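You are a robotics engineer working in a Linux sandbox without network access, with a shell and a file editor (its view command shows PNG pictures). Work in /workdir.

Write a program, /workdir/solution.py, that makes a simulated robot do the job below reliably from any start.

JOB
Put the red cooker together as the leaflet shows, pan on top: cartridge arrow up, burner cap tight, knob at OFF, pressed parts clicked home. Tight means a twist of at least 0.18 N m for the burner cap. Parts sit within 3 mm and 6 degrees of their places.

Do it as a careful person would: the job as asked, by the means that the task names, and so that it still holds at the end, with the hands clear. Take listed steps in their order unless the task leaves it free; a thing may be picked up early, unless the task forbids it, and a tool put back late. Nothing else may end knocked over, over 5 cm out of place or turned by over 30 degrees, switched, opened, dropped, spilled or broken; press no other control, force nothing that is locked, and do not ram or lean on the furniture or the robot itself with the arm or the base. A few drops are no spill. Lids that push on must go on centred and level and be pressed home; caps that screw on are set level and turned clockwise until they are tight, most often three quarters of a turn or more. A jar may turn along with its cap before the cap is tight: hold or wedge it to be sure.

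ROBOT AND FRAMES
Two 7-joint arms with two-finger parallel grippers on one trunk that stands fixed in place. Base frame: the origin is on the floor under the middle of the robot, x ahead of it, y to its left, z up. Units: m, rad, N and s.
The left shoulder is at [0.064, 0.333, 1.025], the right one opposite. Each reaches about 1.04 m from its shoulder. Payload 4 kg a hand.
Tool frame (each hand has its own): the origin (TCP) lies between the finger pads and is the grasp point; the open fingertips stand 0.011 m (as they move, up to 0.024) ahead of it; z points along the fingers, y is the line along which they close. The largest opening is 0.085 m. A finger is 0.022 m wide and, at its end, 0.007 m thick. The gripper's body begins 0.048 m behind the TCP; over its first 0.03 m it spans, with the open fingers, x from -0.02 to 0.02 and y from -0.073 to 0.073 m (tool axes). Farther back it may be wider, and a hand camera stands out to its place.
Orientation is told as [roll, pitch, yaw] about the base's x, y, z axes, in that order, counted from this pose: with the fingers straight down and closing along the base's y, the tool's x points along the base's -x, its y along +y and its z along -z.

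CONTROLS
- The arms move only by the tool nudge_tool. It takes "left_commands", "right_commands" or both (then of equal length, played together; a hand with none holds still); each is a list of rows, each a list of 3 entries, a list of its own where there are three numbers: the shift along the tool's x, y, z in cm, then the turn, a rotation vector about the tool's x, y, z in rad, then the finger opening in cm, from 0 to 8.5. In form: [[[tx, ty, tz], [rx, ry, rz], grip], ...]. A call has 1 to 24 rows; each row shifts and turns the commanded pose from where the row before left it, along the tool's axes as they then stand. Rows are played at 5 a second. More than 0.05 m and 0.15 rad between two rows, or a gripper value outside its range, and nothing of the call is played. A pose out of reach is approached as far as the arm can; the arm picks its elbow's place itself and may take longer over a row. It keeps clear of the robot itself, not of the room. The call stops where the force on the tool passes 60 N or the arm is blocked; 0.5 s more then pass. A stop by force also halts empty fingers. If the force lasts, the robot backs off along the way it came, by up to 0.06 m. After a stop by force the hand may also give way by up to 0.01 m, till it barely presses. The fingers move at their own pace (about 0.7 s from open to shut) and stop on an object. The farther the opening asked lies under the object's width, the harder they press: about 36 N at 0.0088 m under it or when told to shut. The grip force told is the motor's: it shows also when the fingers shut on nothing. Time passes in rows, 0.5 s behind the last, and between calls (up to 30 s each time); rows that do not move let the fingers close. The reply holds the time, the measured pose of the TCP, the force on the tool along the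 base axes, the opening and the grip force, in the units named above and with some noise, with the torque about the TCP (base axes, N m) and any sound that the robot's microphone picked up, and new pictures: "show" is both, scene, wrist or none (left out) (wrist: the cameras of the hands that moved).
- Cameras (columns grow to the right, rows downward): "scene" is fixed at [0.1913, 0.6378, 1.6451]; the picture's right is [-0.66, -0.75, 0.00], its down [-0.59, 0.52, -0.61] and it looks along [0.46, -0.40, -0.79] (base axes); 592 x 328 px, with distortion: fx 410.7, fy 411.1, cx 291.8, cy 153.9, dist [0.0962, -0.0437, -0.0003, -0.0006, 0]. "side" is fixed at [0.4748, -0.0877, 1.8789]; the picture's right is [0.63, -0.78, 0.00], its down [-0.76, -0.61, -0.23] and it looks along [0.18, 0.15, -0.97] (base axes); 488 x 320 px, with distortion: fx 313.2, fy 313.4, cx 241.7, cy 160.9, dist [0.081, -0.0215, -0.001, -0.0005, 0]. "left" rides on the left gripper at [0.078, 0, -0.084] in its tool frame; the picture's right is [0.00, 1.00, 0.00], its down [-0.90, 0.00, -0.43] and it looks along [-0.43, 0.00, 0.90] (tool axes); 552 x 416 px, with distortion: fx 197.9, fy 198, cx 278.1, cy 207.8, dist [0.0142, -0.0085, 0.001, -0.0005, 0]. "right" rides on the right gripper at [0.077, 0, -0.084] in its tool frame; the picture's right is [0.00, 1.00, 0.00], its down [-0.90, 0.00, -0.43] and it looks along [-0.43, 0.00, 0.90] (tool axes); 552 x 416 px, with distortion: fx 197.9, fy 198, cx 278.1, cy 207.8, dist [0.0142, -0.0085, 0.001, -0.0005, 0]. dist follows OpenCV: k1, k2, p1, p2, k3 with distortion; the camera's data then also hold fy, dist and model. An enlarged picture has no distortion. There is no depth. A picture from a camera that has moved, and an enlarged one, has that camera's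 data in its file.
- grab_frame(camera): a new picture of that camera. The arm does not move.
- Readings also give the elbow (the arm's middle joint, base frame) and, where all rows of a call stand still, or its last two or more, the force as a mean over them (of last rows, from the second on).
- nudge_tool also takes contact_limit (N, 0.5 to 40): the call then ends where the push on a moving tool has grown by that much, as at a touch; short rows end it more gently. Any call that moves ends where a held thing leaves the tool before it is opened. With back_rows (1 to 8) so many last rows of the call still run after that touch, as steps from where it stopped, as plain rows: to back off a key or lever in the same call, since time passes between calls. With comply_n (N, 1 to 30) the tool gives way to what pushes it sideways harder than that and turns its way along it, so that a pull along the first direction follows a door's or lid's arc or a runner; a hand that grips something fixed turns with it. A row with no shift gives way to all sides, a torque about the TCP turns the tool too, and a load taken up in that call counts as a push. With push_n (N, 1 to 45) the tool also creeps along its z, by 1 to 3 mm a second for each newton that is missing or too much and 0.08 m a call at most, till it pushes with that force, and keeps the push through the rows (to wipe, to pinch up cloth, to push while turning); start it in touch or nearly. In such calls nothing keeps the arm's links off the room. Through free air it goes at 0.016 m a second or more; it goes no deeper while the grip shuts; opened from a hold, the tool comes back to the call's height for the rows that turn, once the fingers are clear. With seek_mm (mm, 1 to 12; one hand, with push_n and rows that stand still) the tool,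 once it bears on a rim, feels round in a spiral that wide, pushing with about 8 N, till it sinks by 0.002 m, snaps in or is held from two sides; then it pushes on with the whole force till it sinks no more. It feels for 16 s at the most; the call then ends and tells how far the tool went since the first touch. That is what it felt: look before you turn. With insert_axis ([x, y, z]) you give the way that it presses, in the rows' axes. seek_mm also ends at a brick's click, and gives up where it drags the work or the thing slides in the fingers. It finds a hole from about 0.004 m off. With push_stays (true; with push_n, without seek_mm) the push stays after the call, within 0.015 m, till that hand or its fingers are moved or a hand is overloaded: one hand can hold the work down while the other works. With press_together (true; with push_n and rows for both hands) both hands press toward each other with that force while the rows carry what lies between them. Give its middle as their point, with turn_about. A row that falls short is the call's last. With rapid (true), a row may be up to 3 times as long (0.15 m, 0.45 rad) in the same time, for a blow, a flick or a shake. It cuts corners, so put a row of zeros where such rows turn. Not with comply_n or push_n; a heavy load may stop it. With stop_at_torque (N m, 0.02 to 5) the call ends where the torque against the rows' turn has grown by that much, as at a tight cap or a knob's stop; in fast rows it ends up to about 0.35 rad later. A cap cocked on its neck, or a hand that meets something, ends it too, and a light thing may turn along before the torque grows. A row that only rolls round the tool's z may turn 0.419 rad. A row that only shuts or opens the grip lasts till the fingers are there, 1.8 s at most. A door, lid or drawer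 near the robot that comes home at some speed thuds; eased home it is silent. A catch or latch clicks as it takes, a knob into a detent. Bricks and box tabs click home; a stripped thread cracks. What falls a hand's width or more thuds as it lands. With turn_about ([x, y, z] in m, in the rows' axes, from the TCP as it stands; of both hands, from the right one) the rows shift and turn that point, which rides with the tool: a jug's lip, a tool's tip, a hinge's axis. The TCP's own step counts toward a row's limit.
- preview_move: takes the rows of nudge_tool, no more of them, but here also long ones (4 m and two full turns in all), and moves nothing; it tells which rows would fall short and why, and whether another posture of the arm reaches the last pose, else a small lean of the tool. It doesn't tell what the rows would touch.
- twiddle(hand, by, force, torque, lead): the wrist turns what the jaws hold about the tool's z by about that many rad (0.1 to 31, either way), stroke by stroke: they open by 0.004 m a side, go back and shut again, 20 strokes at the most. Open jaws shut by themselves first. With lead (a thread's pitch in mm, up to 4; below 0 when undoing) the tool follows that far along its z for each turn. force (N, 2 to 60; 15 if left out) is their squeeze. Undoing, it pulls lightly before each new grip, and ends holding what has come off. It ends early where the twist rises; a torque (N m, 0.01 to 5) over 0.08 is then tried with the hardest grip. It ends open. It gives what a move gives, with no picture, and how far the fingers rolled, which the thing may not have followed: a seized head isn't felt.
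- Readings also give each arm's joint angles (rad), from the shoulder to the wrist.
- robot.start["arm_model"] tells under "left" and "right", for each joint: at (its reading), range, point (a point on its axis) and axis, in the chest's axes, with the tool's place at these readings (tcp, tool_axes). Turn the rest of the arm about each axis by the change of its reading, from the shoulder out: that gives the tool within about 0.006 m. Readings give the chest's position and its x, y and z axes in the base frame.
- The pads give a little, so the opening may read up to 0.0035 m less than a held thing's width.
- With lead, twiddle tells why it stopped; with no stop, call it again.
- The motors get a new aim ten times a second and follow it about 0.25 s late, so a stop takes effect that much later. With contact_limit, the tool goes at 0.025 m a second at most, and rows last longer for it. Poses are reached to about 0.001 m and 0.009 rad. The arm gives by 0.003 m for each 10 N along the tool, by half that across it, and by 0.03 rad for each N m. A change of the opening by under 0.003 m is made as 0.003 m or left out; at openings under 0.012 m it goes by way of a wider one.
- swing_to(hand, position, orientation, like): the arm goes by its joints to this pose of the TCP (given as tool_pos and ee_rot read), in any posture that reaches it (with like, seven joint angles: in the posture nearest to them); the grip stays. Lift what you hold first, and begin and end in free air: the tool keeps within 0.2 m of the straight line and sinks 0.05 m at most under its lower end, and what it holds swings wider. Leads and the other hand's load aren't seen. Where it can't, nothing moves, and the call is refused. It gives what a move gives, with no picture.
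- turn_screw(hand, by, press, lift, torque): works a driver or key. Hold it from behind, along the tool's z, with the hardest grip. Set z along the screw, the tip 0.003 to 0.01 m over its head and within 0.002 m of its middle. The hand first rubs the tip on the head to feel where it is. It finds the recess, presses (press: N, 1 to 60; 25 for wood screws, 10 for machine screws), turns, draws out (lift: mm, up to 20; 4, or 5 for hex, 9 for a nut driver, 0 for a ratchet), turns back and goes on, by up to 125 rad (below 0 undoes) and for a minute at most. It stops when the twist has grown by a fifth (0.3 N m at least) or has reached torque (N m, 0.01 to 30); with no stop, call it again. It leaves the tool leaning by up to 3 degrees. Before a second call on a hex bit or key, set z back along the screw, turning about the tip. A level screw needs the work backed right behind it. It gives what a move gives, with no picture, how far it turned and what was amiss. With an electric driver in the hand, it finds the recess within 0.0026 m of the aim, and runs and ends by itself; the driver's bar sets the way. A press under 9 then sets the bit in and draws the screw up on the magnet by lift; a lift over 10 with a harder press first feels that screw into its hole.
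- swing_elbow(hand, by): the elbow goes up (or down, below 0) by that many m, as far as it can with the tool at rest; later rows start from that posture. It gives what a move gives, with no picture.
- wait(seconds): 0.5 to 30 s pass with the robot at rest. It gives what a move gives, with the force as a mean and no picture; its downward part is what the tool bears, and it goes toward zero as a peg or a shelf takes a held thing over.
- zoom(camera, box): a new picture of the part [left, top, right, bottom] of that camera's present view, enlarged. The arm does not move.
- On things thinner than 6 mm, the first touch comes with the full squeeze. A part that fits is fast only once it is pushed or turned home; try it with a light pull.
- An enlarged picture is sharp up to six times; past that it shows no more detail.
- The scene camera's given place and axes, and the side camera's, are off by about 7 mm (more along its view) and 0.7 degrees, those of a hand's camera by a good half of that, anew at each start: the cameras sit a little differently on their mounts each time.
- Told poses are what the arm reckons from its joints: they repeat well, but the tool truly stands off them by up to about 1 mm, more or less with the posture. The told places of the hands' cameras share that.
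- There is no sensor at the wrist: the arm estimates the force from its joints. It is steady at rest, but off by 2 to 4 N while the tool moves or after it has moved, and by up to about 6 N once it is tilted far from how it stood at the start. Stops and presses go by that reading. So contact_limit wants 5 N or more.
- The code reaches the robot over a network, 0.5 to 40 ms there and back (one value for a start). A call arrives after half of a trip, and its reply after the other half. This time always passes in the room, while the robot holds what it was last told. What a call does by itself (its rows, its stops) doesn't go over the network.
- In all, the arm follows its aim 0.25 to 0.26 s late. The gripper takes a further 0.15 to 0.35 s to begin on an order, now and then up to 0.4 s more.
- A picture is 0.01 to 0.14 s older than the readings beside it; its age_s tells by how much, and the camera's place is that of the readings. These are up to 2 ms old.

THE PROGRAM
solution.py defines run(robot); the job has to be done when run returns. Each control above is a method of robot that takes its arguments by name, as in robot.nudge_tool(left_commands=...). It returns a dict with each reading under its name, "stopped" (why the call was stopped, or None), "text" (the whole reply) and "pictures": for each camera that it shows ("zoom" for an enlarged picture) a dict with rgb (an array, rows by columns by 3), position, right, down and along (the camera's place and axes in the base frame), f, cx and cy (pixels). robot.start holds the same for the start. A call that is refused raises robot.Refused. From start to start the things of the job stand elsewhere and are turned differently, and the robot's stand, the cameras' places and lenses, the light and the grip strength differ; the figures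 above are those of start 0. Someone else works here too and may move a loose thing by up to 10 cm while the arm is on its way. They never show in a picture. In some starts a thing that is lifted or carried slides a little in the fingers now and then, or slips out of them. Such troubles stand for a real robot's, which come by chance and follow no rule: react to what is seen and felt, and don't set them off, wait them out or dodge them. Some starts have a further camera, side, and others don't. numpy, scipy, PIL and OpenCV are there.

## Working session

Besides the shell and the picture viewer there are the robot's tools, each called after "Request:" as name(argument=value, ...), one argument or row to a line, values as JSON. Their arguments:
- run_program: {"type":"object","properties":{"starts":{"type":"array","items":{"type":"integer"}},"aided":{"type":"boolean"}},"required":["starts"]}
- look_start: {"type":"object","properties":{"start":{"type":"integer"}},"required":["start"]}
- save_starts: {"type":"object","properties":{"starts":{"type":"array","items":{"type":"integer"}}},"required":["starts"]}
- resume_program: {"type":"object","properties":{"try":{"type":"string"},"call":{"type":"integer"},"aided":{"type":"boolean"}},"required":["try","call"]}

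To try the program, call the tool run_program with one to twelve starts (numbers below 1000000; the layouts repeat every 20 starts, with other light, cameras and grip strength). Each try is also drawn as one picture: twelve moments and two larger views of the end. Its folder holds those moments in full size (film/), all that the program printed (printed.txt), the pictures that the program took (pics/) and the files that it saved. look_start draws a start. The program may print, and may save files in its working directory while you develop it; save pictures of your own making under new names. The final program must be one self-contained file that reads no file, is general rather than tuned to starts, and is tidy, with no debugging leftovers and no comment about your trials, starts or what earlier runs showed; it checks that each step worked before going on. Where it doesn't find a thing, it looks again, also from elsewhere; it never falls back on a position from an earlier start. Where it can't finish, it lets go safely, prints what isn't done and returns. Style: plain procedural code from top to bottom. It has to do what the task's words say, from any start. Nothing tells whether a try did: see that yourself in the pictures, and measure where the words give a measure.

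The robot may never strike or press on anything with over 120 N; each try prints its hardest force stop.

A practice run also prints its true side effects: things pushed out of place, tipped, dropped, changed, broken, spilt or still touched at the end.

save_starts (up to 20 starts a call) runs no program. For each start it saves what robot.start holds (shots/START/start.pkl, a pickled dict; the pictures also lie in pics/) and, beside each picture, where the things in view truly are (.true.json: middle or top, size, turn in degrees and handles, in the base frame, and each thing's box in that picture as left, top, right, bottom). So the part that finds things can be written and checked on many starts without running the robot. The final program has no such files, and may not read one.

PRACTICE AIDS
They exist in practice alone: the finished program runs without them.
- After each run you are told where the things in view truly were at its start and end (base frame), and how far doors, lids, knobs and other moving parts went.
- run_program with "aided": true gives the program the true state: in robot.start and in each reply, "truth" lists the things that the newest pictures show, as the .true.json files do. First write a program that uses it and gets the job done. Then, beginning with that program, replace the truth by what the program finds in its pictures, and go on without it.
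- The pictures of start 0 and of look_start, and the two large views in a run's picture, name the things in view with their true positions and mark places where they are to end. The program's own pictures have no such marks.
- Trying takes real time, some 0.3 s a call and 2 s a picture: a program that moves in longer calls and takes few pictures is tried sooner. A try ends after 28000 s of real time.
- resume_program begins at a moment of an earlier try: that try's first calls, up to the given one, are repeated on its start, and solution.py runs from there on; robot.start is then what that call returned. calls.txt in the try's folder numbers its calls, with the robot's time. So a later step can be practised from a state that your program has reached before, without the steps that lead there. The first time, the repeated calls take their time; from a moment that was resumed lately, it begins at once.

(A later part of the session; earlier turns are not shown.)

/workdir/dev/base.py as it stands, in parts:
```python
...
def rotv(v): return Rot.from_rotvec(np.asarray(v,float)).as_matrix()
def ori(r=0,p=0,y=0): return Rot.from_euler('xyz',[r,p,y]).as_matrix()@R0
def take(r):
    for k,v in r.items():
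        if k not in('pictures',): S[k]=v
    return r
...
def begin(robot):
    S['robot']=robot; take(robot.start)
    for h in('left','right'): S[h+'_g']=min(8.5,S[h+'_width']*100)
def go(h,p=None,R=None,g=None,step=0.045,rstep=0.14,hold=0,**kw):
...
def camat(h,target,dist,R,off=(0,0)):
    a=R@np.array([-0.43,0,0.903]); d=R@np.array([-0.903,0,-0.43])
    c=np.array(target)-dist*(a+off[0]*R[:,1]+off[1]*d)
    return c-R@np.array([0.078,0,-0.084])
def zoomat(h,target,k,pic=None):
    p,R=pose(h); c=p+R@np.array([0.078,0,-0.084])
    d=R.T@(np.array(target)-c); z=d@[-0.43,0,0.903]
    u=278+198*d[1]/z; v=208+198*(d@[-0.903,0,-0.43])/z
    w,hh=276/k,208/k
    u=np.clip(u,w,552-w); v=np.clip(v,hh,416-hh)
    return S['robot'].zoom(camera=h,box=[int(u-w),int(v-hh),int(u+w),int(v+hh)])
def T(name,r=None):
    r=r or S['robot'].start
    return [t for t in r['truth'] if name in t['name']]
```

View /workdir/v/a.jpg

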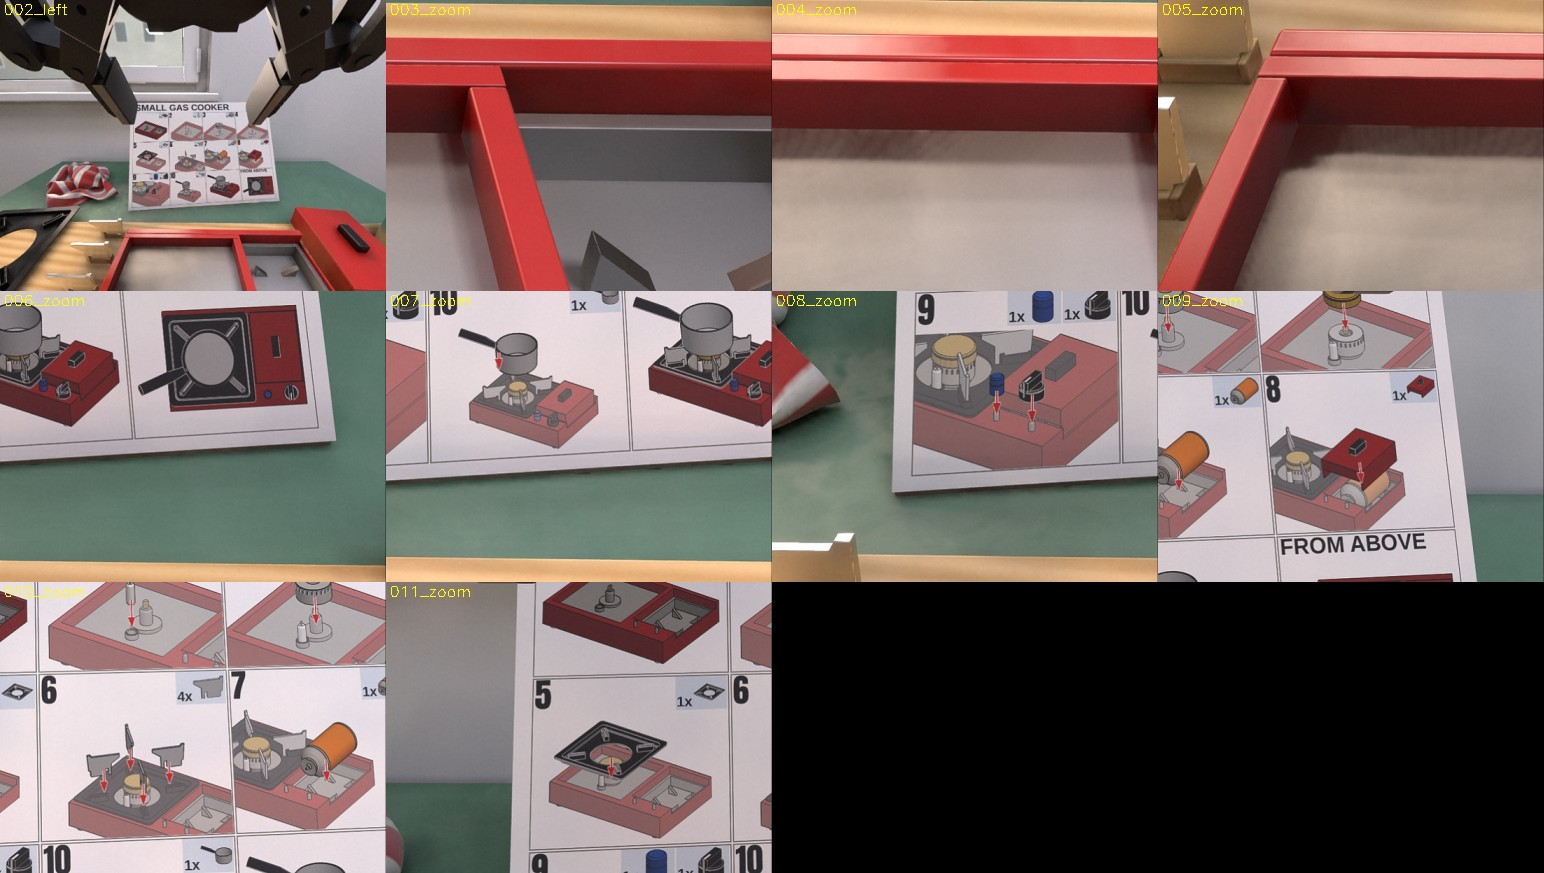

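```bash
cd /workdir; cat > solution.py <<'E'
exec(open('/workdir/dev/base.py').read())
def run(robot):
    begin(robot); t0=time.time()
    go('right',[0.4,-0.35,1.1])
    R=ori(0,-0.6,0)
    r=go('left',[0.83,0.12,0.99],R,show='wrist')
    c=np.array([1.009,0.114,0.873]); up=np.array([0.42,-0.03,0.9]); lf=np.array([0.087,0.996,0])
    for a in (0.06,-0.02,-0.095):
        for b in (0.135,0.045,-0.045,-0.135):
            zoomat('left',c+up*a+lf*b,4.5)
    R=ori(0,0.44,0)
    for tg,k in (([0.69,0.113,0.79],1.3),([0.69,0.16,0.79],3),([0.69,0.02,0.79],2.2),([0.61,0.02,0.8],4)):
        go('left',camat('left',tg,0.2,R),R); zoomat('left',tg,k)
    R=ori(0,-0.4,0)
    for tg,k in (([0.69,0.16,0.79],4),([0.61,0.02,0.8],3.5),([0.7,0.02,0.79],2.5),([0.688,0.324,0.777],4),([0.792,0.514,0.759],2)):
        go('left',camat('left',tg,0.22,R),R); zoomat('left',tg,k)
    R=ori(0,0.1,0)
    for tg,k in (([0.609,0.588,0.762],5),([0.585,0.455,0.76],5),([0.569,0.38,0.766],6),([0.493,0.235,0.749],6),([0.533,0.073,0.758],6),([0.63,0.32,0.76],5)):
        go('left',camat('left',tg,0.2,R)+[0,0,0.05],R); go('left',camat('left',tg,0.2,R),R); zoomat('left',tg,k); go('left',camat('left',tg,0.2,R)+[0,0,0.05],R)
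    go('left',[0.5,0.35,1.1],ori())
    for tg,k in (([0.601,-0.143,0.786],2.5),([0.779,-0.125,0.783],2.5),([0.716,-0.272,0.801],1.7)):
        go('right',camat('right',tg,0.24,R),R); zoomat('right',tg,k)
    print(time.time()-t0)
E
```

```text
(no output)
```

Request:
run_program(
  starts=[0],
  aided=true,
)

```text
start 0: the program ran to its end; ended at 54 s after 63 calls; force stops 0; side effects: none; picture: runs/005_start0/film.png
truly, at the start (base frame, m): red cooker case middle [0.69, 0.113, 0.794], turned -91.0 degrees; burner drum middle [0.609, 0.588, 0.762], turned -18.0 degrees; square drip plate middle [0.792, 0.514, 0.759], turned 5.0 degrees; pan prong middle [0.823, 0.322, 0.777], turned -91.0 degrees; pan prong middle [0.778, 0.323, 0.777], turned -91.0 degrees; pan prong middle [0.733, 0.323, 0.777], turned -91.0 degrees; pan prong middle [0.688, 0.324, 0.777], turned -91.0 degrees; short orange cartridge middle [0.601, -0.143, 0.786], turned 179.0 degrees; cartridge hood middle [0.779, -0.125, 0.783], turned -97.0 degrees; little custard pan middle [0.716, -0.272, 0.801], turned 179.0 degrees; spark pin middle [0.533, 0.073, 0.758], turned -138.0 degrees; burner cap middle [0.585, 0.455, 0.76], turned -91.0 degrees; pointer knob middle [0.569, 0.38, 0.766], turned -41.0 degrees; lever grip middle [0.493, 0.235, 0.749], turned -134.0 degrees; cooker board middle [0.69, 0.118, 0.763], turned -91.0 degrees
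truly, at the end (base frame, m): red cooker case middle [0.752, 0.127, 0.794], turned -90.0 degrees; burner drum middle [0.609, 0.588, 0.762], turned -18.0 degrees; square drip plate middle [0.792, 0.514, 0.759], turned 5.0 degrees; pan prong middle [0.823, 0.322, 0.777], turned -91.0 degrees; pan prong middle [0.778, 0.323, 0.777], turned -91.0 degrees; pan prong middle [0.733, 0.323, 0.777], turned -91.0 degrees; pan prong middle [0.688, 0.324, 0.777], turned -91.0 degrees; short orange cartridge middle [0.601, -0.143, 0.786], turned 179.0 degrees; cartridge hood middle [0.779, -0.125, 0.783], turned -97.0 degrees; little custard pan middle [0.716, -0.272, 0.801], turned 179.0 degrees; spark pin middle [0.532, 0.072, 0.758], turned -135.0 degrees; burner cap middle [0.585, 0.455, 0.76], turned -91.0 degrees; pointer knob middle [0.569, 0.38, 0.766], turned -41.0 degrees; lever grip middle [0.493, 0.235, 0.749], turned -134.0 degrees; cooker board middle [0.69, 0.118, 0.763], turned -91.0 degrees
50.00446057319641
```

```bash
cd /workdir; python3 dev/mm.py last zoom 4 0:12 r 0.9
```

```text
/workdir/runs/005_start0 12
```

View /workdir/v/a.jpg

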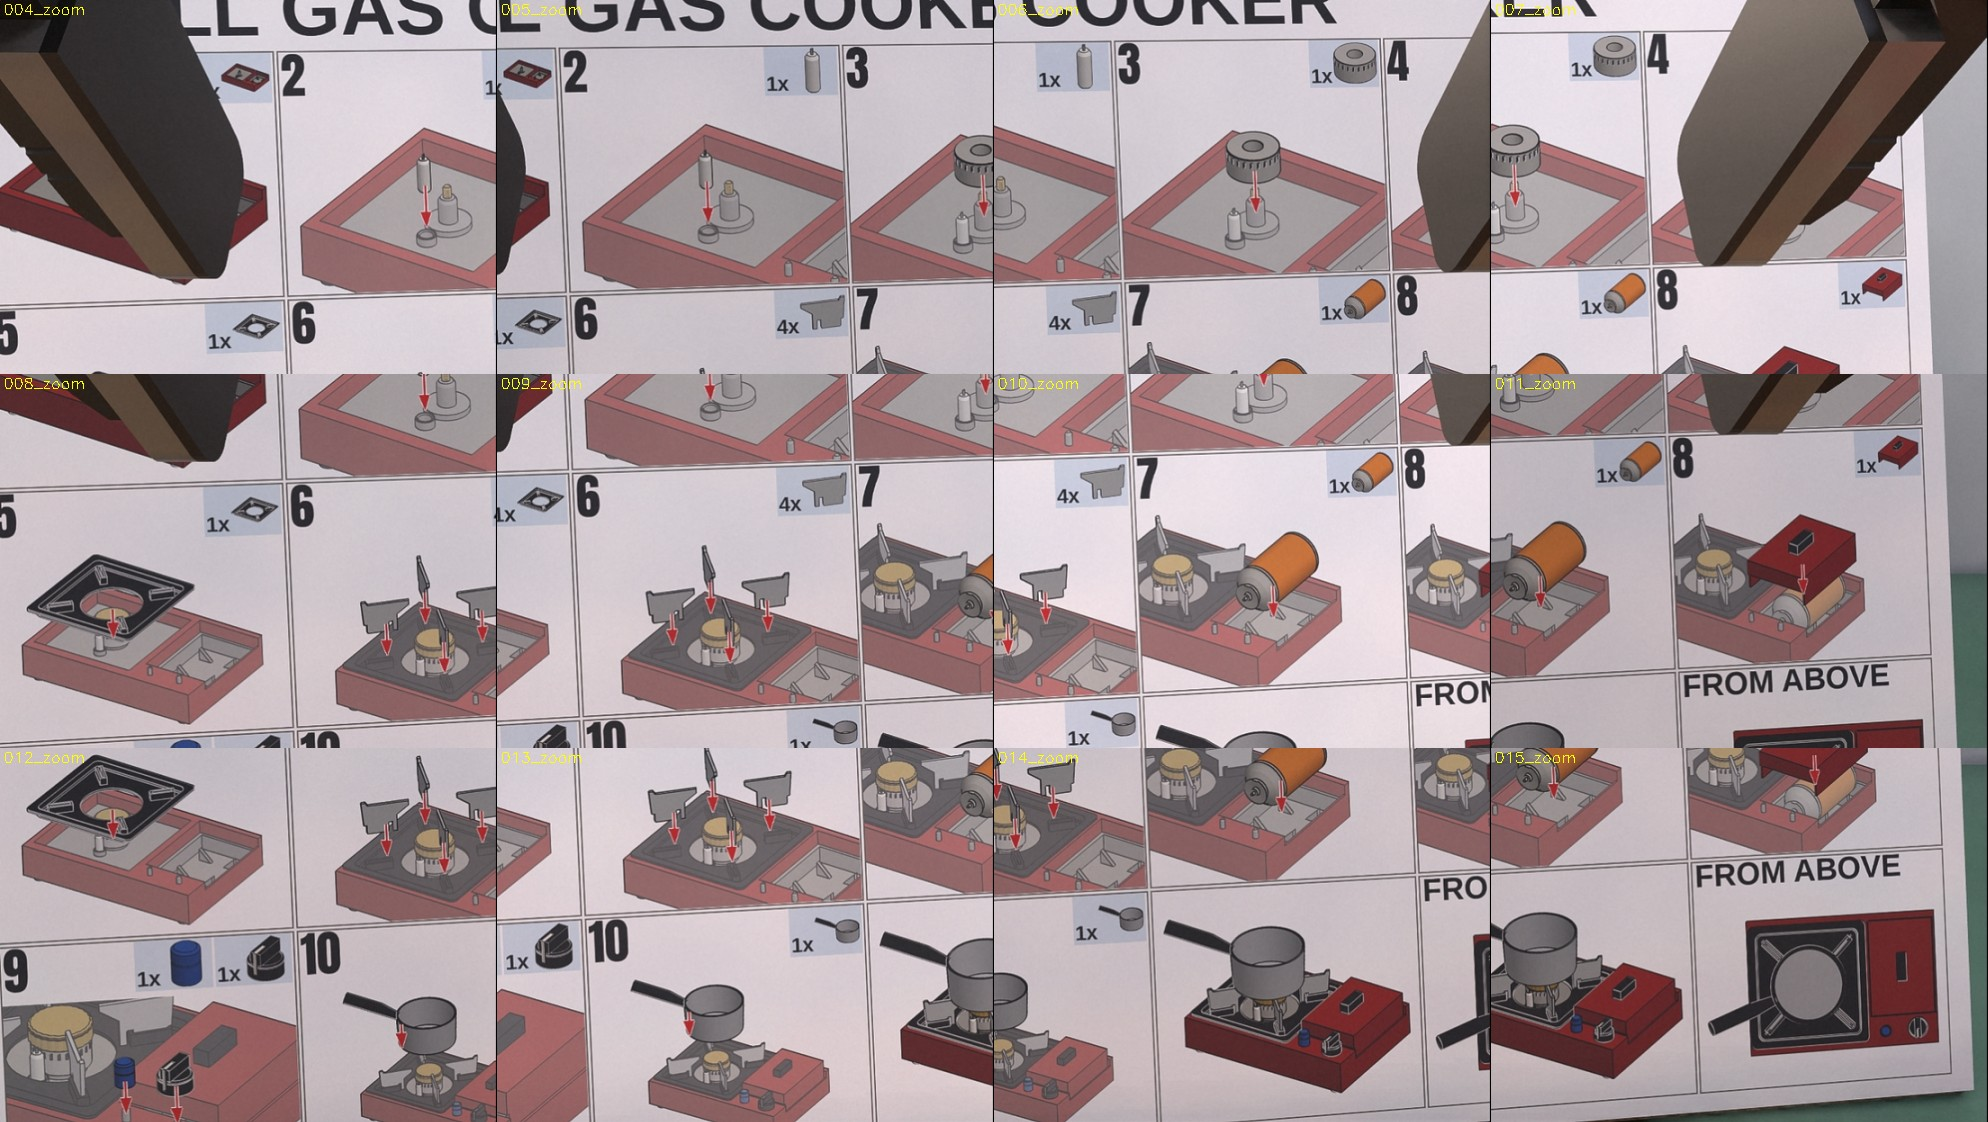

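```bash
cd /workdir; python3 dev/mm.py last zoom 3 12:21 r 1; cp v/a.jpg v/b.jpg; python3 dev/mm.py last zoom 3 21: r 1
```

```text
/workdir/runs/005_start0 9
/workdir/runs/005_start0 9
```

View /workdir/v/b.jpg

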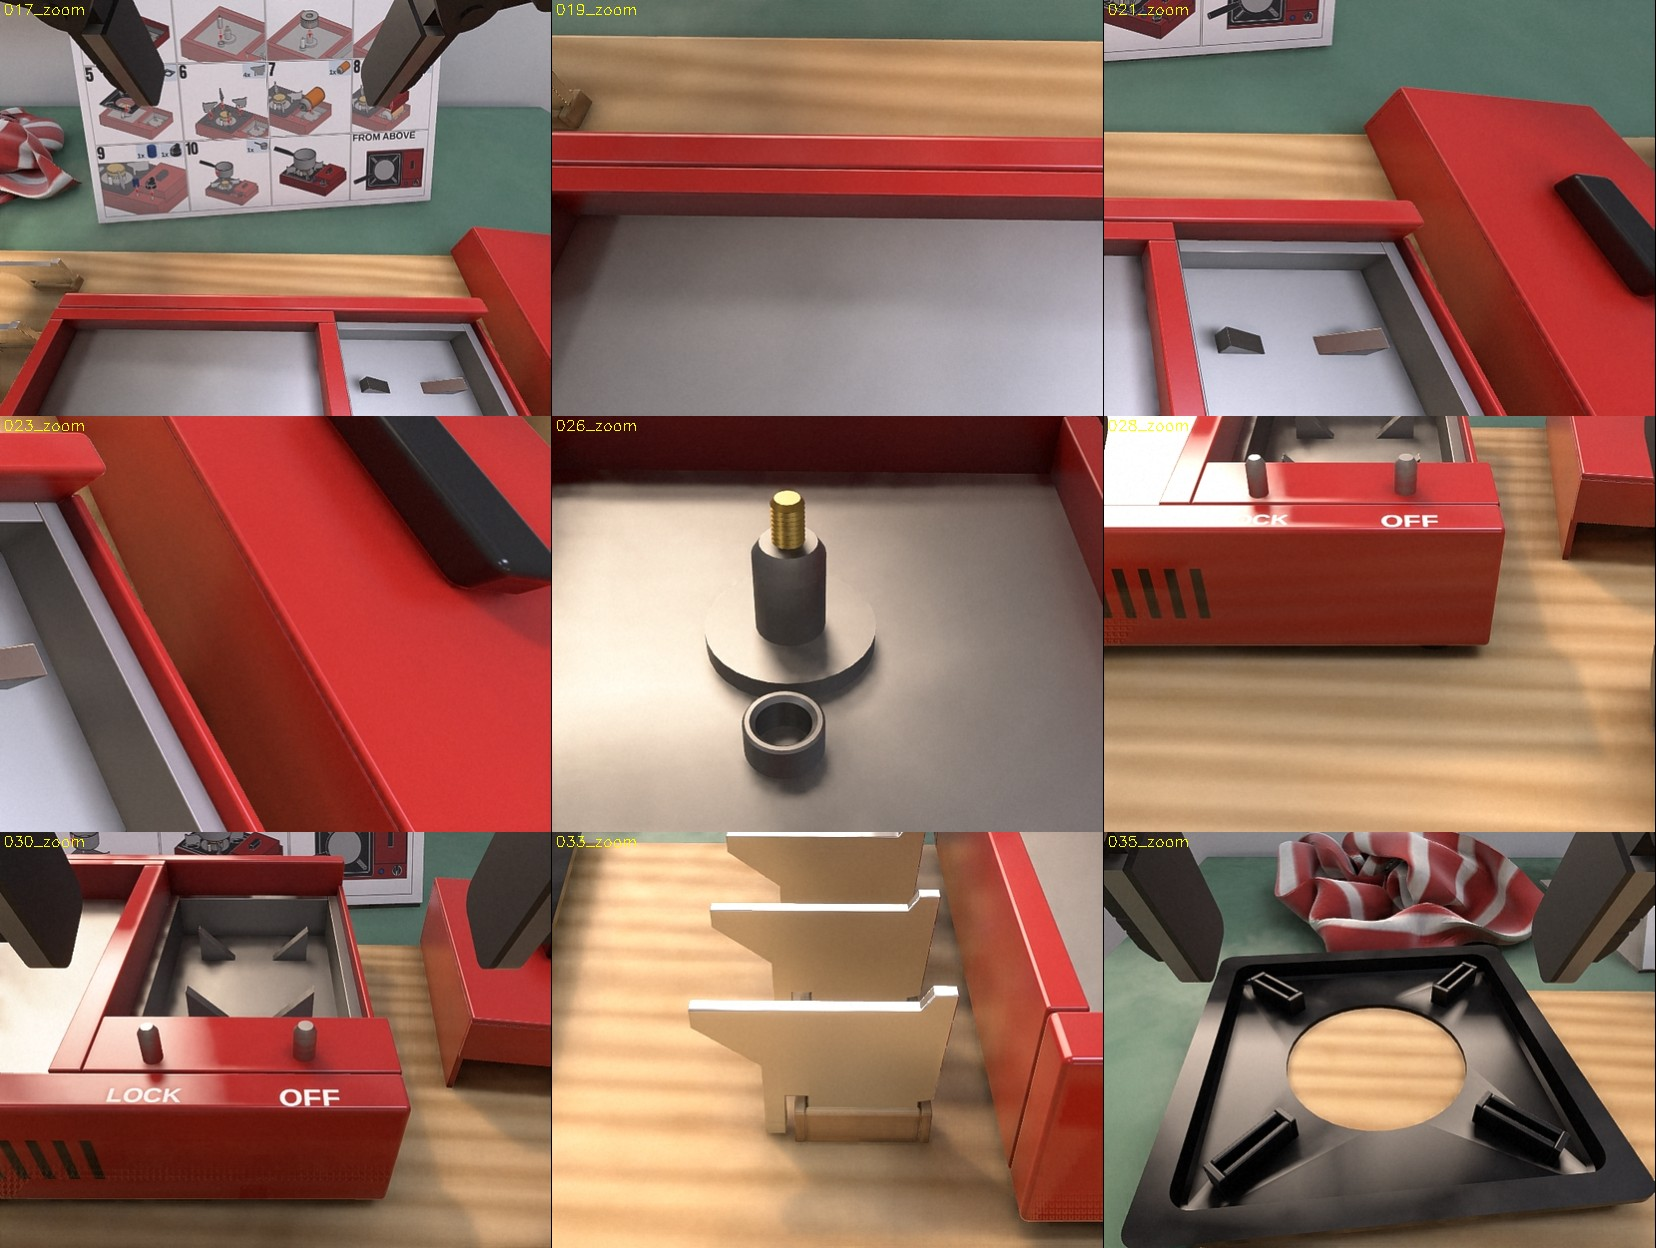

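View /workdir/v/a.jpg

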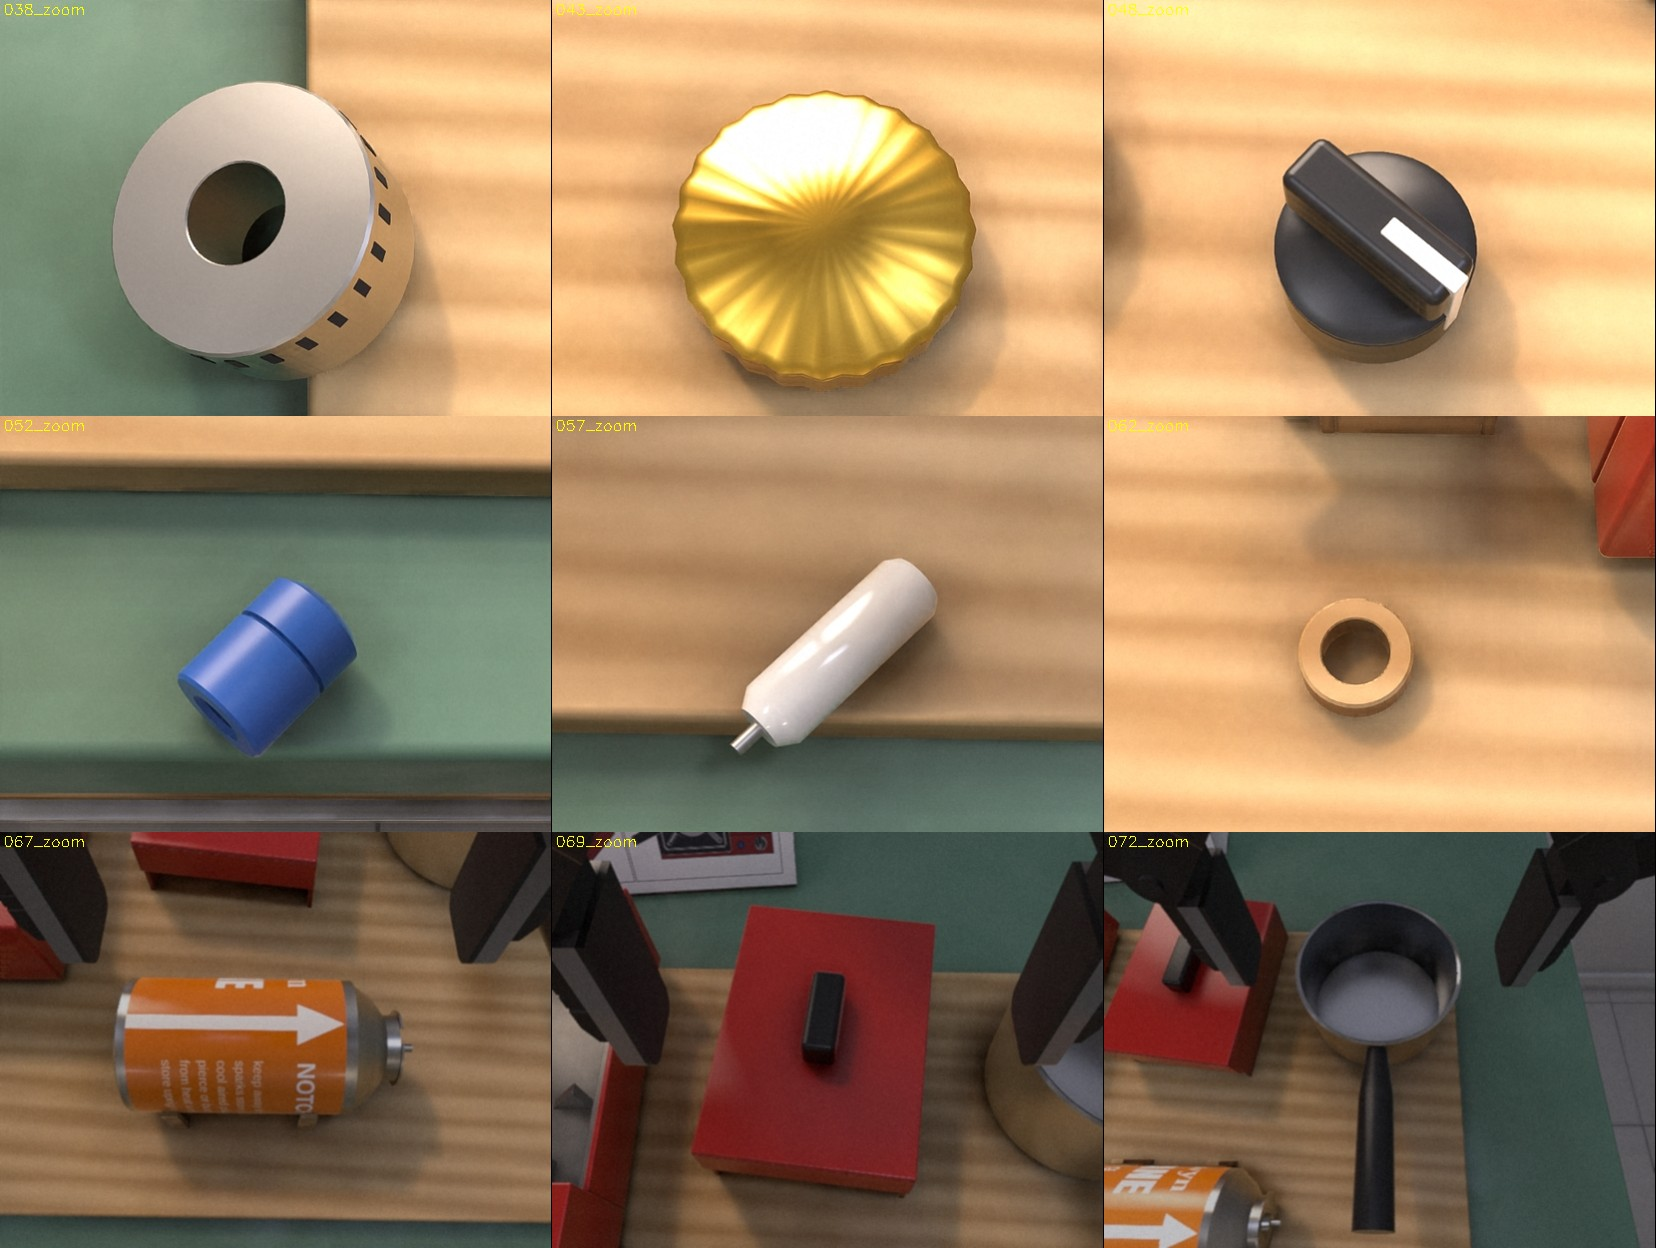

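```bash
cd /workdir
python3 - <<'E'
import pickle,numpy as np
exec(open('dev/base.py').read())
np.set_printoptions(precision=4,suppress=True,linewidth=200)
for s in range(0,20,2):
    d=pickle.load(open(f'shots/{s}/start.pkl','rb'))
    o=[]
    for h in('left','right'):
        R=ori(*d[h+'_ee_rot']);p=np.array(d[h+'_tool_pos']);c=d['pictures'][h]
        o+=[R.T@(c['position']-p),R.T@c['along'],c['f'],c['cx'],c['cy'],c['dist'][0]]
    print(*o)
E
grep -o '\] \[[^]]*\]' dev/all.txt | grep -v "0.7[0-9]*, 0.[78][0-9]*\]" | sort | uniq -c | sort -rn | head -14
cat > solution.py <<'E'
exec(open('/workdir/dev/base.py').read())
np.set_printoptions(precision=4,suppress=True,linewidth=200)
def run(robot):
    begin(robot); t0=time.time()
    def pr(tag,r): print(tag,r['t'],r['left_tool_pos'],r['left_ee_rot'],r['left_contact_force'],r['left_width'],r['left_grip_force'],r['stopped'])
    r=go('left',[0.56,0.22,0.9],ori(0,0,-1.0)); pr('go',r)
    for i in range(3): pr('wait',take(robot.wait(seconds=0.5)))
    for i in range(4): pr('zero',take(robot.nudge_tool(left_commands=[[[0,0,0],[0,0,0],8.5]])))
    for i in range(3): pr('go',go('left',[0.56,0.22,0.9],ori(0,0,-1.0)))
    for i in range(4): pr('0.3mm',take(robot.nudge_tool(left_commands=[[[0,0.03,0],[0,0,0],8.5]])))
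    pr('shut',go('left',g=0))
    pr('go',go('left',[0.55,0.12,0.79],ori(0,0,-1.57)))
    r=go('left',[0.55,0.12,0.76],contact_limit=6); pr('touch',r); print(r['text'])
    for i in range(2): pr('zero',take(robot.nudge_tool(left_commands=[[[0,0,0],[0,0,0],0]]*2)))
    for i in range(4): pr('1mm',take(robot.nudge_tool(left_commands=[[[0,0,0.1],[0,0,0],0]])))
    for i in range(2): pr('zero',take(robot.nudge_tool(left_commands=[[[0,0,0],[0,0,0],0]]*2)))
    r=take(robot.nudge_tool(left_commands=[[[0,0,0],[0,0,0],0]]*8,push_n=25)); pr('push',r); print(r['text'][-400:]); print(list(r))
    for i in range(2): pr('zero',take(robot.nudge_tool(left_commands=[[[0,0,0],[0,0,0],0]]*2)))
    pr('up',go('left',[0.55,0.12,0.85]))
    print(robot.preview_move(left_commands=[[[0,0,-10],[0,0,0],0],[[0,-40,0],[0,0,0],0]]))
    print(time.time()-t0)
E
```

```text
[ 0.0774 -0.0012 -0.0853] [-0.4291 -0.0006  0.9033] 197.9 278.1 207.8 0.0142 [ 0.0771 -0.0004 -0.0836] [-0.4302  0.0002  0.9027] 197.9 278.1 207.8 0.0142
[ 0.0758 -0.0001 -0.0848] [-0.4315  0.0002  0.9022] 197.9 278.1 207.8 0.0142 [ 0.0765 -0.0006 -0.084 ] [-0.4303  0.0006  0.9026] 197.9 278.1 207.8 0.0142
[ 0.0753  0.0004 -0.0855] [-0.4289 -0.0012  0.9034] 197.9 278.1 207.8 0.0142 [ 0.0761 -0.0001 -0.0837] [-0.4288 -0.0016  0.9034] 197.9 278.1 207.8 0.0142
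[ 0.0783 -0.0005 -0.0854] [-0.431   0.0002  0.9023] 197.9 278.1 207.8 0.0142 [ 0.0773  0.0003 -0.084 ] [-0.4298  0.0009  0.903 ] 197.9 278.1 207.8 0.0142
[ 0.0782 -0.0001 -0.0855] [-0.4298  0.0003  0.9029] 197.9 278.1 207.8 0.0142 [ 0.0775  0.0001 -0.0836] [-0.4306  0.0009  0.9026] 197.9 278.1 207.8 0.0142
[ 0.0765 -0.0013 -0.0853] [-0.4301 -0.0016  0.9028] 197.9 278.1 207.8 0.0142 [ 0.0771 -0.0005 -0.0836] [-0.4307 -0.0009  0.9025] 197.9 278.1 207.8 0.0142
[ 0.0778  0.0007 -0.0845] [-0.4299  0.0006  0.9029] 197.9 278.1 207.8 0.0142 [ 0.077   0.0005 -0.084 ] [-0.4286  0.0006  0.9035] 197.9 278.1 207.8 0.0142
[ 0.0765 -0.0016 -0.0853] [-0.4315  0.0004  0.9021] 197.9 278.1 207.8 0.0142 [ 0.0759 -0.0008 -0.0817] [-0.4309  0.0007  0.9024] 197.9 278.1 207.8 0.0142
[ 0.0776  0.0014 -0.0853] [-0.4301 -0.0005  0.9028] 197.9 278.1 207.8 0.0142 [ 0.0764  0.0007 -0.0837] [-0.4313  0.0008  0.9023] 197.9 278.1 207.8 0.0142
[ 0.0752 -0.0002 -0.0854] [-0.4307  0.0025  0.9024] 197.9 278.1 207.8 0.0142 [ 0.0763 -0.0006 -0.0838] [-0.4296  0.0016  0.903 ] 197.9 278.1 207.8 0.0142
     80 ] [0.066, 0.004, 0.05]
     20 ] [0.3, 0.204, 0.083]
     20 ] [0.228, 0.12, 0.099]
     20 ] [0.186, 0.186, 0.015]
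     20 ] [0.102, 0.145, 0.063]
     20 ] [0.065, 0.065, 0.135]
     20 ] [0.056, 0.056, 0.016]
     20 ] [0.052, 0.052, 0.026]
     20 ] [0.032, 0.032, 0.028]
     20 ] [0.018, 0.018, 0.024]
     20 ] [0.012, 0.012, 0.04]
     17 ] [0.92, 0.33, 0.046]
      1 ] [[0.891, -0.347, 0.832]
      1 ] [[0.867, -0.403, 0.832]
```

Request:
run_program(
  starts=[3],
)

```text
start 3: the program ran to its end; ended at 33 s after 31 calls; force stops 0; side effects: none; picture: runs/006_start3/film.png
truly, at the start (base frame, m): red cooker case middle [0.685, 0.075, 0.794], turned -90.0 degrees; burner drum middle [0.531, 0.528, 0.765], turned -173.0 degrees; square drip plate middle [0.725, 0.481, 0.759], turned 102.0 degrees; pan prong middle [0.815, 0.286, 0.777], turned -90.0 degrees; pan prong middle [0.77, 0.286, 0.777], turned -90.0 degrees; pan prong middle [0.725, 0.286, 0.777], turned -90.0 degrees; pan prong middle [0.68, 0.286, 0.777], turned -90.0 degrees; short orange cartridge middle [0.599, -0.183, 0.786], turned 180.0 degrees; cartridge hood middle [0.76, -0.165, 0.783], turned 90.0 degrees; little custard pan middle [0.716, -0.31, 0.801], turned 180.0 degrees; spark pin middle [0.634, 0.341, 0.758], turned -149.0 degrees; burner cap middle [0.551, 0.409, 0.76], turned 11.0 degrees; pointer knob middle [0.56, 0.34, 0.766], turned -40.0 degrees; lever grip middle [0.505, 0.304, 0.749], turned -66.0 degrees; cooker board middle [0.685, 0.08, 0.763], turned -90.0 degrees
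truly, at the end (base frame, m): red cooker case middle [0.685, 0.075, 0.794], turned -90.0 degrees; burner drum middle [0.531, 0.528, 0.765], turned -173.0 degrees; square drip plate middle [0.725, 0.481, 0.759], turned 102.0 degrees; pan prong middle [0.815, 0.286, 0.777], turned -90.0 degrees; pan prong middle [0.77, 0.286, 0.777], turned -90.0 degrees; pan prong middle [0.725, 0.286, 0.777], turned -90.0 degrees; pan prong middle [0.68, 0.286, 0.777], turned -90.0 degrees; short orange cartridge middle [0.6, -0.183, 0.786], turned 180.0 degrees; cartridge hood middle [0.76, -0.165, 0.783], turned 90.0 degrees; little custard pan middle [0.716, -0.31, 0.801], turned 180.0 degrees; spark pin middle [0.633, 0.341, 0.758], turned -152.0 degrees; burner cap middle [0.551, 0.409, 0.76], turned 11.0 degrees; pointer knob middle [0.56, 0.34, 0.766], turned -40.0 degrees; lever grip middle [0.505, 0.304, 0.749], turned -66.0 degrees; cooker board middle [0.685, 0.08, 0.763], turned -90.0 degrees; cooker leaflet middle [1.005, 0.071, 0.873], turned -79.0 degrees
 0.0851
right_grip_force: 0.0
right_joint angles: [0.134, 0.574, -0.534, 1.218, 0.284, 1.419, 2.503]
right_elbow: [0.2849, -0.3061, 1.3799]
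left joints allow a turn about the tool's z of: [0.0, -6.109]
chest position: [0.0, 0.0001, 1.0248]
chest axes: [[1.0, 0.0, 0.0], [0.0, 1.0, 0.0], [0.0, 0.0, 1.0]]
stopped in row 4 (left hand): the force on the tool changed by as much as was asked; the commanded pose now lies on the row's line, as far along as the tool got
zero 22.5 [0.5525, 0.1412, 0.7924] [0.005, 0.0, -1.126] [-0.8, 0.8, 0.9] 0.0 24.9 None
zero 23.4 [0.5524, 0.1412, 0.7924] [0.005, 0.0, -1.126] [-0.7, 0.8, 1.0] 0.0 25.5 None
1mm 24.1 [0.5524, 0.1411, 0.7923] [0.007, -0.002, -1.126] [-0.9, 0.9, 2.7] 0.0 25.7 None
1mm 24.9 [0.5525, 0.1411, 0.7922] [0.009, -0.003, -1.126] [-1.4, 1.0, 4.6] 0.0 25.8 None
1mm 25.6 [0.5525, 0.1411, 0.7921] [0.012, -0.003, -1.126] [-2.0, 1.3, 6.1] 0.0 25.6 None
1mm 26.3 [0.5526, 0.1411, 0.792] [0.014, -0.005, -1.126] [-2.7, 1.6, 7.9] 0.0 24.8 None
zero 27.3 [0.5526, 0.1411, 0.792] [0.014, -0.005, -1.126] [-2.6, 1.6, 7.8] 0.0 25.6 None
zero 28.2 [0.5526, 0.1411, 0.792] [0.014, -0.005, -1.126] [-2.8, 1.7, 7.8] 0.0 25.3 None
push 30.3 [0.5532, 0.1414, 0.7912] [0.037, -0.019, -1.125] [-8.7, 3.9, 25.8] 0.0 25.3 None
mean force: [-0.43, 0.48, 1.19]
right_wrist_torque: [-0.35, -0.17, -0.09]
right_width: 0.0851
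right_grip_force: 0.1
right_joint angles: [0.134, 0.574, -0.534, 1.218, 0.284, 1.419, 2.503]
right_elbow: [0.2849, -0.3061, 1.3799]
left joints allow a turn about the tool's z of: [0.0, -6.109]
chest position: [-0.0006, 0.0001, 1.0248]
chest axes: [[1.0, 0.0, 0.0007], [0.0, 1.0, 0.0], [-0.0007, 0.0, 1.0]]
['stopped', 'text', 't', 'left_tool_pos', 'left_ee_rot', 'left_contact_force', 'left_mean force', 'left_wrist_torque', 'left_width', 'left_grip_force', 'left_joint angles', 'left_elbow', 'right_tool_pos', 'right_ee_rot', 'right_contact_force', 'right_mean force', 'right_wrist_torque', 'right_width', 'right_grip_force', 'right_joint angles', 'right_elbow', "left joints allow a turn about the tool's z of", 'chest position', 'chest axes', 'pictures']
zero 31.2 [0.5532, 0.1414, 0.7912] [0.038, -0.019, -1.126] [-8.6, 3.8, 25.4] 0.0 25.5 None
zero 32.2 [0.5532, 0.1414, 0.7912] [0.038, -0.019, -1.126] [-8.6, 3.7, 25.4] 0.0 25.4 None
up 33.1 [0.5513, 0.1201, 0.8362] [0.002, 0.0, -1.133] [-2.0, -0.9, -2.1] 0.0 25.8 None
{'stopped': None, 'text': 'every row is in reach', 'every row is in reach': '', 'pictures': {}}
42.436771631240845
```

```bash
cd /workdir; head -32 runs/006_start3/printed.txt | cut -c1-220
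```

```text
go 2.2 [0.5604, 0.2199, 0.9007] [0.002, -0.002, -1.0] [-1.1, -1.6, -0.4] 0.0851 0.0 None
wait 3.3 [0.5601, 0.2202, 0.9002] [0.003, 0.002, -1.0] [-1.1, -1.6, -0.2] 0.0851 0.1 None
wait 4.3 [0.56, 0.2202, 0.9003] [0.003, 0.002, -1.0] [-1.1, -1.4, -0.1] 0.0851 0.1 None
wait 5.3 [0.56, 0.2202, 0.9002] [0.003, 0.002, -1.0] [-1.2, -1.6, -0.3] 0.0851 0.1 None
zero 6.0 [0.56, 0.2202, 0.9002] [0.003, 0.002, -1.0] [-1.1, -1.6, -0.2] 0.0851 0.0 None
zero 6.8 [0.56, 0.2202, 0.9002] [0.003, 0.002, -1.0] [-1.1, -1.6, -0.2] 0.0851 0.1 None
zero 7.5 [0.56, 0.2202, 0.9002] [0.003, 0.002, -1.0] [-1.1, -1.5, -0.1] 0.0851 0.0 None
zero 8.2 [0.56, 0.2202, 0.9002] [0.003, 0.002, -1.0] [-1.2, -1.5, -0.2] 0.0851 0.1 None
go 8.9 [0.5603, 0.2205, 0.9002] [-0.005, -0.002, -0.998] [-0.2, -1.6, -0.4] 0.0851 0.2 None
go 9.7 [0.5593, 0.2193, 0.9004] [0.004, 0.002, -1.0] [-0.4, -1.4, -0.7] 0.0851 0.0 None
go 10.4 [0.56, 0.2204, 0.8992] [0.004, 0.002, -0.998] [-0.9, -1.9, -0.8] 0.0851 0.1 None
0.3mm 11.3 [0.5612, 0.22, 0.8994] [0.004, 0.002, -0.998] [-0.1, -1.6, -0.8] 0.0851 0.0 None
0.3mm 12.1 [0.5608, 0.2201, 0.8992] [0.004, 0.002, -0.998] [-0.3, -1.6, -0.6] 0.0851 0.1 None
0.3mm 12.8 [0.5615, 0.2211, 0.8994] [0.004, 0.002, -0.998] [-0.7, -1.7, -0.5] 0.0851 0.1 None
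0.3mm 13.5 [0.5613, 0.2209, 0.8994] [0.004, 0.002, -0.998] [-0.7, -1.8, -0.5] 0.0851 0.1 None
shut 15.2 [0.5614, 0.2207, 0.8996] [-0.002, 0.0, -1.0] [-0.5, -1.7, -0.2] 0.0 25.5 None
go 16.6 [0.5583, 0.1977, 0.8748] [0.003, 0.0, -1.126] [-0.2, -0.5, 2.0] 0.0 25.4 None
stopped stopped in row 4 (left hand): the force on the tool changed by as much as was asked; the commanded pose now lies on the row's line, as far along as the tool got
touch 21.6 [0.5518, 0.141, 0.792] [0.005, 0.0, -1.126] [-1.9, 0.3, 0.8] 0.0 25.0 stopped in row 4 (left hand): the force on the tool changed by as much as was asked; the commanded pose now lies on the row's line, as far 
t: 21.6
left_tool_pos: [0.5518, 0.141, 0.792]
left_ee_rot: [0.005, 0.0, -1.126]
left_contact_force: [-1.9, 0.3, 0.8]
left_wrist_torque: [-0.03, -0.01, -0.08]
left_width: 0.0
left_grip_force: 25.0
left_joint angles: [-0.232, 1.529, -1.717, 1.52, 1.541, 1.719, 2.974]
left_elbow: [0.466, 0.4391, 1.049]
right_tool_pos: [0.5308, -0.1152, 1.0249]
right_ee_rot: [0.0, 0.0, 0.0]
right_contact_force: [-0.4, 0.5, 1.2]
right_wrist_torque: [-0.35, -0.15, -0.08]
```

```bash
cd /workdir; python3 - <<'E'
import pickle,numpy as np
exec(open('dev/base.py').read())
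np.set_printoptions(precision=4,suppress=True,linewidth=200)
for s in range(0,20):
    d=pickle.load(open(f'shots/{s}/start.pkl','rb'))
    print(s,*[np.round(d[h+k],2) for h in('left','right') for k in('_joint angles',)],np.round(d['left_ee_rot'],1),np.round(d['right_ee_rot'],1))
d=pickle.load(open(f'shots/0/start.pkl','rb'))
for h in('left','right'):
    m=d['arm_model'][h]; P=np.array(m['point']);A=np.array(m['axis']);q=np.array(m['at'])
    # zero pose
    R=np.eye(3);t=np.zeros(3)
    for i in range(7):
        print(h,i,R@P[i]+t,R@A[i])
        Q=rotv(-q[i]*A[i]); t=R@(P[i]-Q@P[i])+t; R=R@Q
    print(R@m['tcp']+t,(R@np.array(m['tool_axes']).T).T)
E
```

```text
0 [ 0.89  0.21  1.11  1.5  -0.19  1.54 -2.92] [ 0.09  0.39 -0.61  1.46  0.22  1.36  2.43] [ 0. -0.  0.] [0. 0. 0.]
1 [ 0.51  0.43  0.92  1.47 -0.34  1.41 -2.72] [ 0.39  0.41 -0.3   1.22  0.12  1.53  2.46] [0. 0. 0.] [-0. -0.  0.]
2 [-0.23  0.17 -0.65  1.57  0.1   1.44  2.72] [ 0.44  0.45 -0.24  1.4   0.1   1.31  2.45] [0. 0. 0.] [0. 0. 0.]
3 [-0.26  0.34 -0.57  1.57  0.19  1.29  2.81] [ 0.13  0.57 -0.53  1.22  0.28  1.42  2.5 ] [-0.  0.  0.] [0. 0. 0.]
4 [-0.58  0.41 -1.    1.57  0.35  1.35  2.67] [ 0.43  0.44 -0.26  1.38  0.12  1.34  2.45] [0. 0. 0.] [0. 0. 0.]
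5 [ 2.18 -0.57  1.24  1.61  0.54  1.71  2.23] [ 0.07  0.6  -0.67  1.2   0.36  1.45  2.45] [-0. -0.  0.] [0. 0. 0.]
6 [-0.74  0.48 -1.26  1.58  0.46  1.42  2.59] [ 0.25  0.35 -0.4   1.32  0.14  1.5   2.5 ] [0. 0. 0.] [ 0. -0.  0.]
7 [ 0.03  0.14 -0.34  1.48  0.05  1.52  2.77] [ 0.25  0.38 -0.42  1.36  0.15  1.43  2.47] [0. 0. 0.] [0. 0. 0.]
8 [-0.82  0.77 -1.44  1.47  0.76  1.55  2.55] [ 0.31  0.39 -0.37  1.32  0.14  1.46  2.47] [0. 0. 0.] [0. 0. 0.]
9 [ 0.56  0.4   1.11  1.43 -0.36  1.53 -2.62] [ 0.14  0.6  -0.57  1.2   0.31  1.43  2.47] [ 0.  0. -0.] [ 0.  0. -0.]
10 [ 0.41  0.55  1.01  1.34 -0.46  1.49 -2.58] [ 0.7   0.3  -0.08  1.43  0.02  1.4   2.36] [0. 0. 0.] [0. 0. 0.]
11 [-0.89  0.42  0.05  1.42 -0.02  1.31 -2.21] [ 0.3   0.38 -0.4   1.23  0.14  1.57  2.47] [0. 0. 0.] [ 0.  0. -0.]
12 [ 2.36 -0.7   1.53  1.57  0.7   1.6   2.32] [ 0.22  0.38 -0.47  1.37  0.17  1.43  2.46] [0. 0. 0.] [0. 0. 0.]
13 [-0.66  0.61 -1.34  1.58  0.6   1.43  2.42] [ 0.18  0.37 -0.51  1.39  0.18  1.43  2.46] [0. 0. 0.] [ 0. -0. -0.]
14 [-0.45  0.19 -0.92  1.5   0.16  1.52  2.67] [ 0.33  0.39 -0.36  1.28  0.14  1.49  2.47] [ 0.  0. -0.] [0. 0. 0.]
15 [-0.95  0.09 -0.01  1.6   0.    1.45 -2.2 ] [ 0.39  0.4  -0.31  1.24  0.12  1.51  2.46] [-0.  0.  0.] [0. 0. 0.]
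16 [ 0.62  0.2   0.95  1.57 -0.16  1.46 -2.8 ] [ 0.62  0.3  -0.15  1.56  0.05  1.29  2.37] [0. 0. 0.] [0. 0. 0.]
17 [ 2.38 -0.94  1.3   1.65  0.9   1.74  2.1 ] [-0.3   0.52 -0.95  1.38  0.42  1.45  2.5 ] [0. 0. 0.] [ 0.  0. -0.]
18 [-0.63  0.45 -1.19  1.41  0.42  1.55  2.61] [-0.01  0.27 -0.59  1.38  0.15  1.53  2.57] [-0.  0.  0.] [0. 0. 0.]
19 [ 0.4   0.38  0.77  1.54 -0.27  1.34 -2.74] [ 0.25  0.37 -0.42  1.37  0.15  1.43  2.48] [ 0. -0. -0.] [0. 0. 0.]
left 0 [ 0.06    0.33   -0.1284] [ 0.  0. -1.]
left 1 [ 0.06    0.3354 -0.    ] [0.0001 1.     0.    ]
left 2 [0.06   0.3418 0.2104] [0.0001 0.0001 1.    ]
left 3 [0.06   0.3354 0.4207] [ 0.0001  1.     -0.    ]
left 4 [0.06   0.3291 0.6292] [0.0001 0.     1.    ]
left 5 [0.06   0.3289 0.7352] [ 0.0002  1.     -0.    ]
left 6 [0.0601 0.3287 0.9026] [-0.      0.0001  1.    ]
[0.0601 0.3287 1.0447] [[-1.      0.0002 -0.    ]
 [-0.0002 -1.      0.0001]
 [-0.      0.0001  1.    ]]
right 0 [ 0.06   -0.33   -0.1284] [0. 0. 1.]
right 1 [ 0.06   -0.3354  0.    ] [0.0001 1.     0.    ]
right 2 [ 0.06   -0.3417  0.2103] [-0.     -0.0001 -1.    ]
right 3 [ 0.06   -0.3353  0.4208] [ 0.0001  1.     -0.    ]
right 4 [ 0.0601 -0.329   0.6291] [-0.0001 -0.     -1.0001]
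right 5 [ 0.0601 -0.3288  0.7352] [ 0.0001  1.     -0.0001]
right 6 [ 0.0602 -0.3286  0.9026] [-0.0001 -0.     -1.    ]
[ 0.0603 -0.3286  1.0446] [[-1.      0.0001  0.0001]
 [-0.0001 -1.      0.    ]
 [ 0.0001  0.      1.    ]]
```

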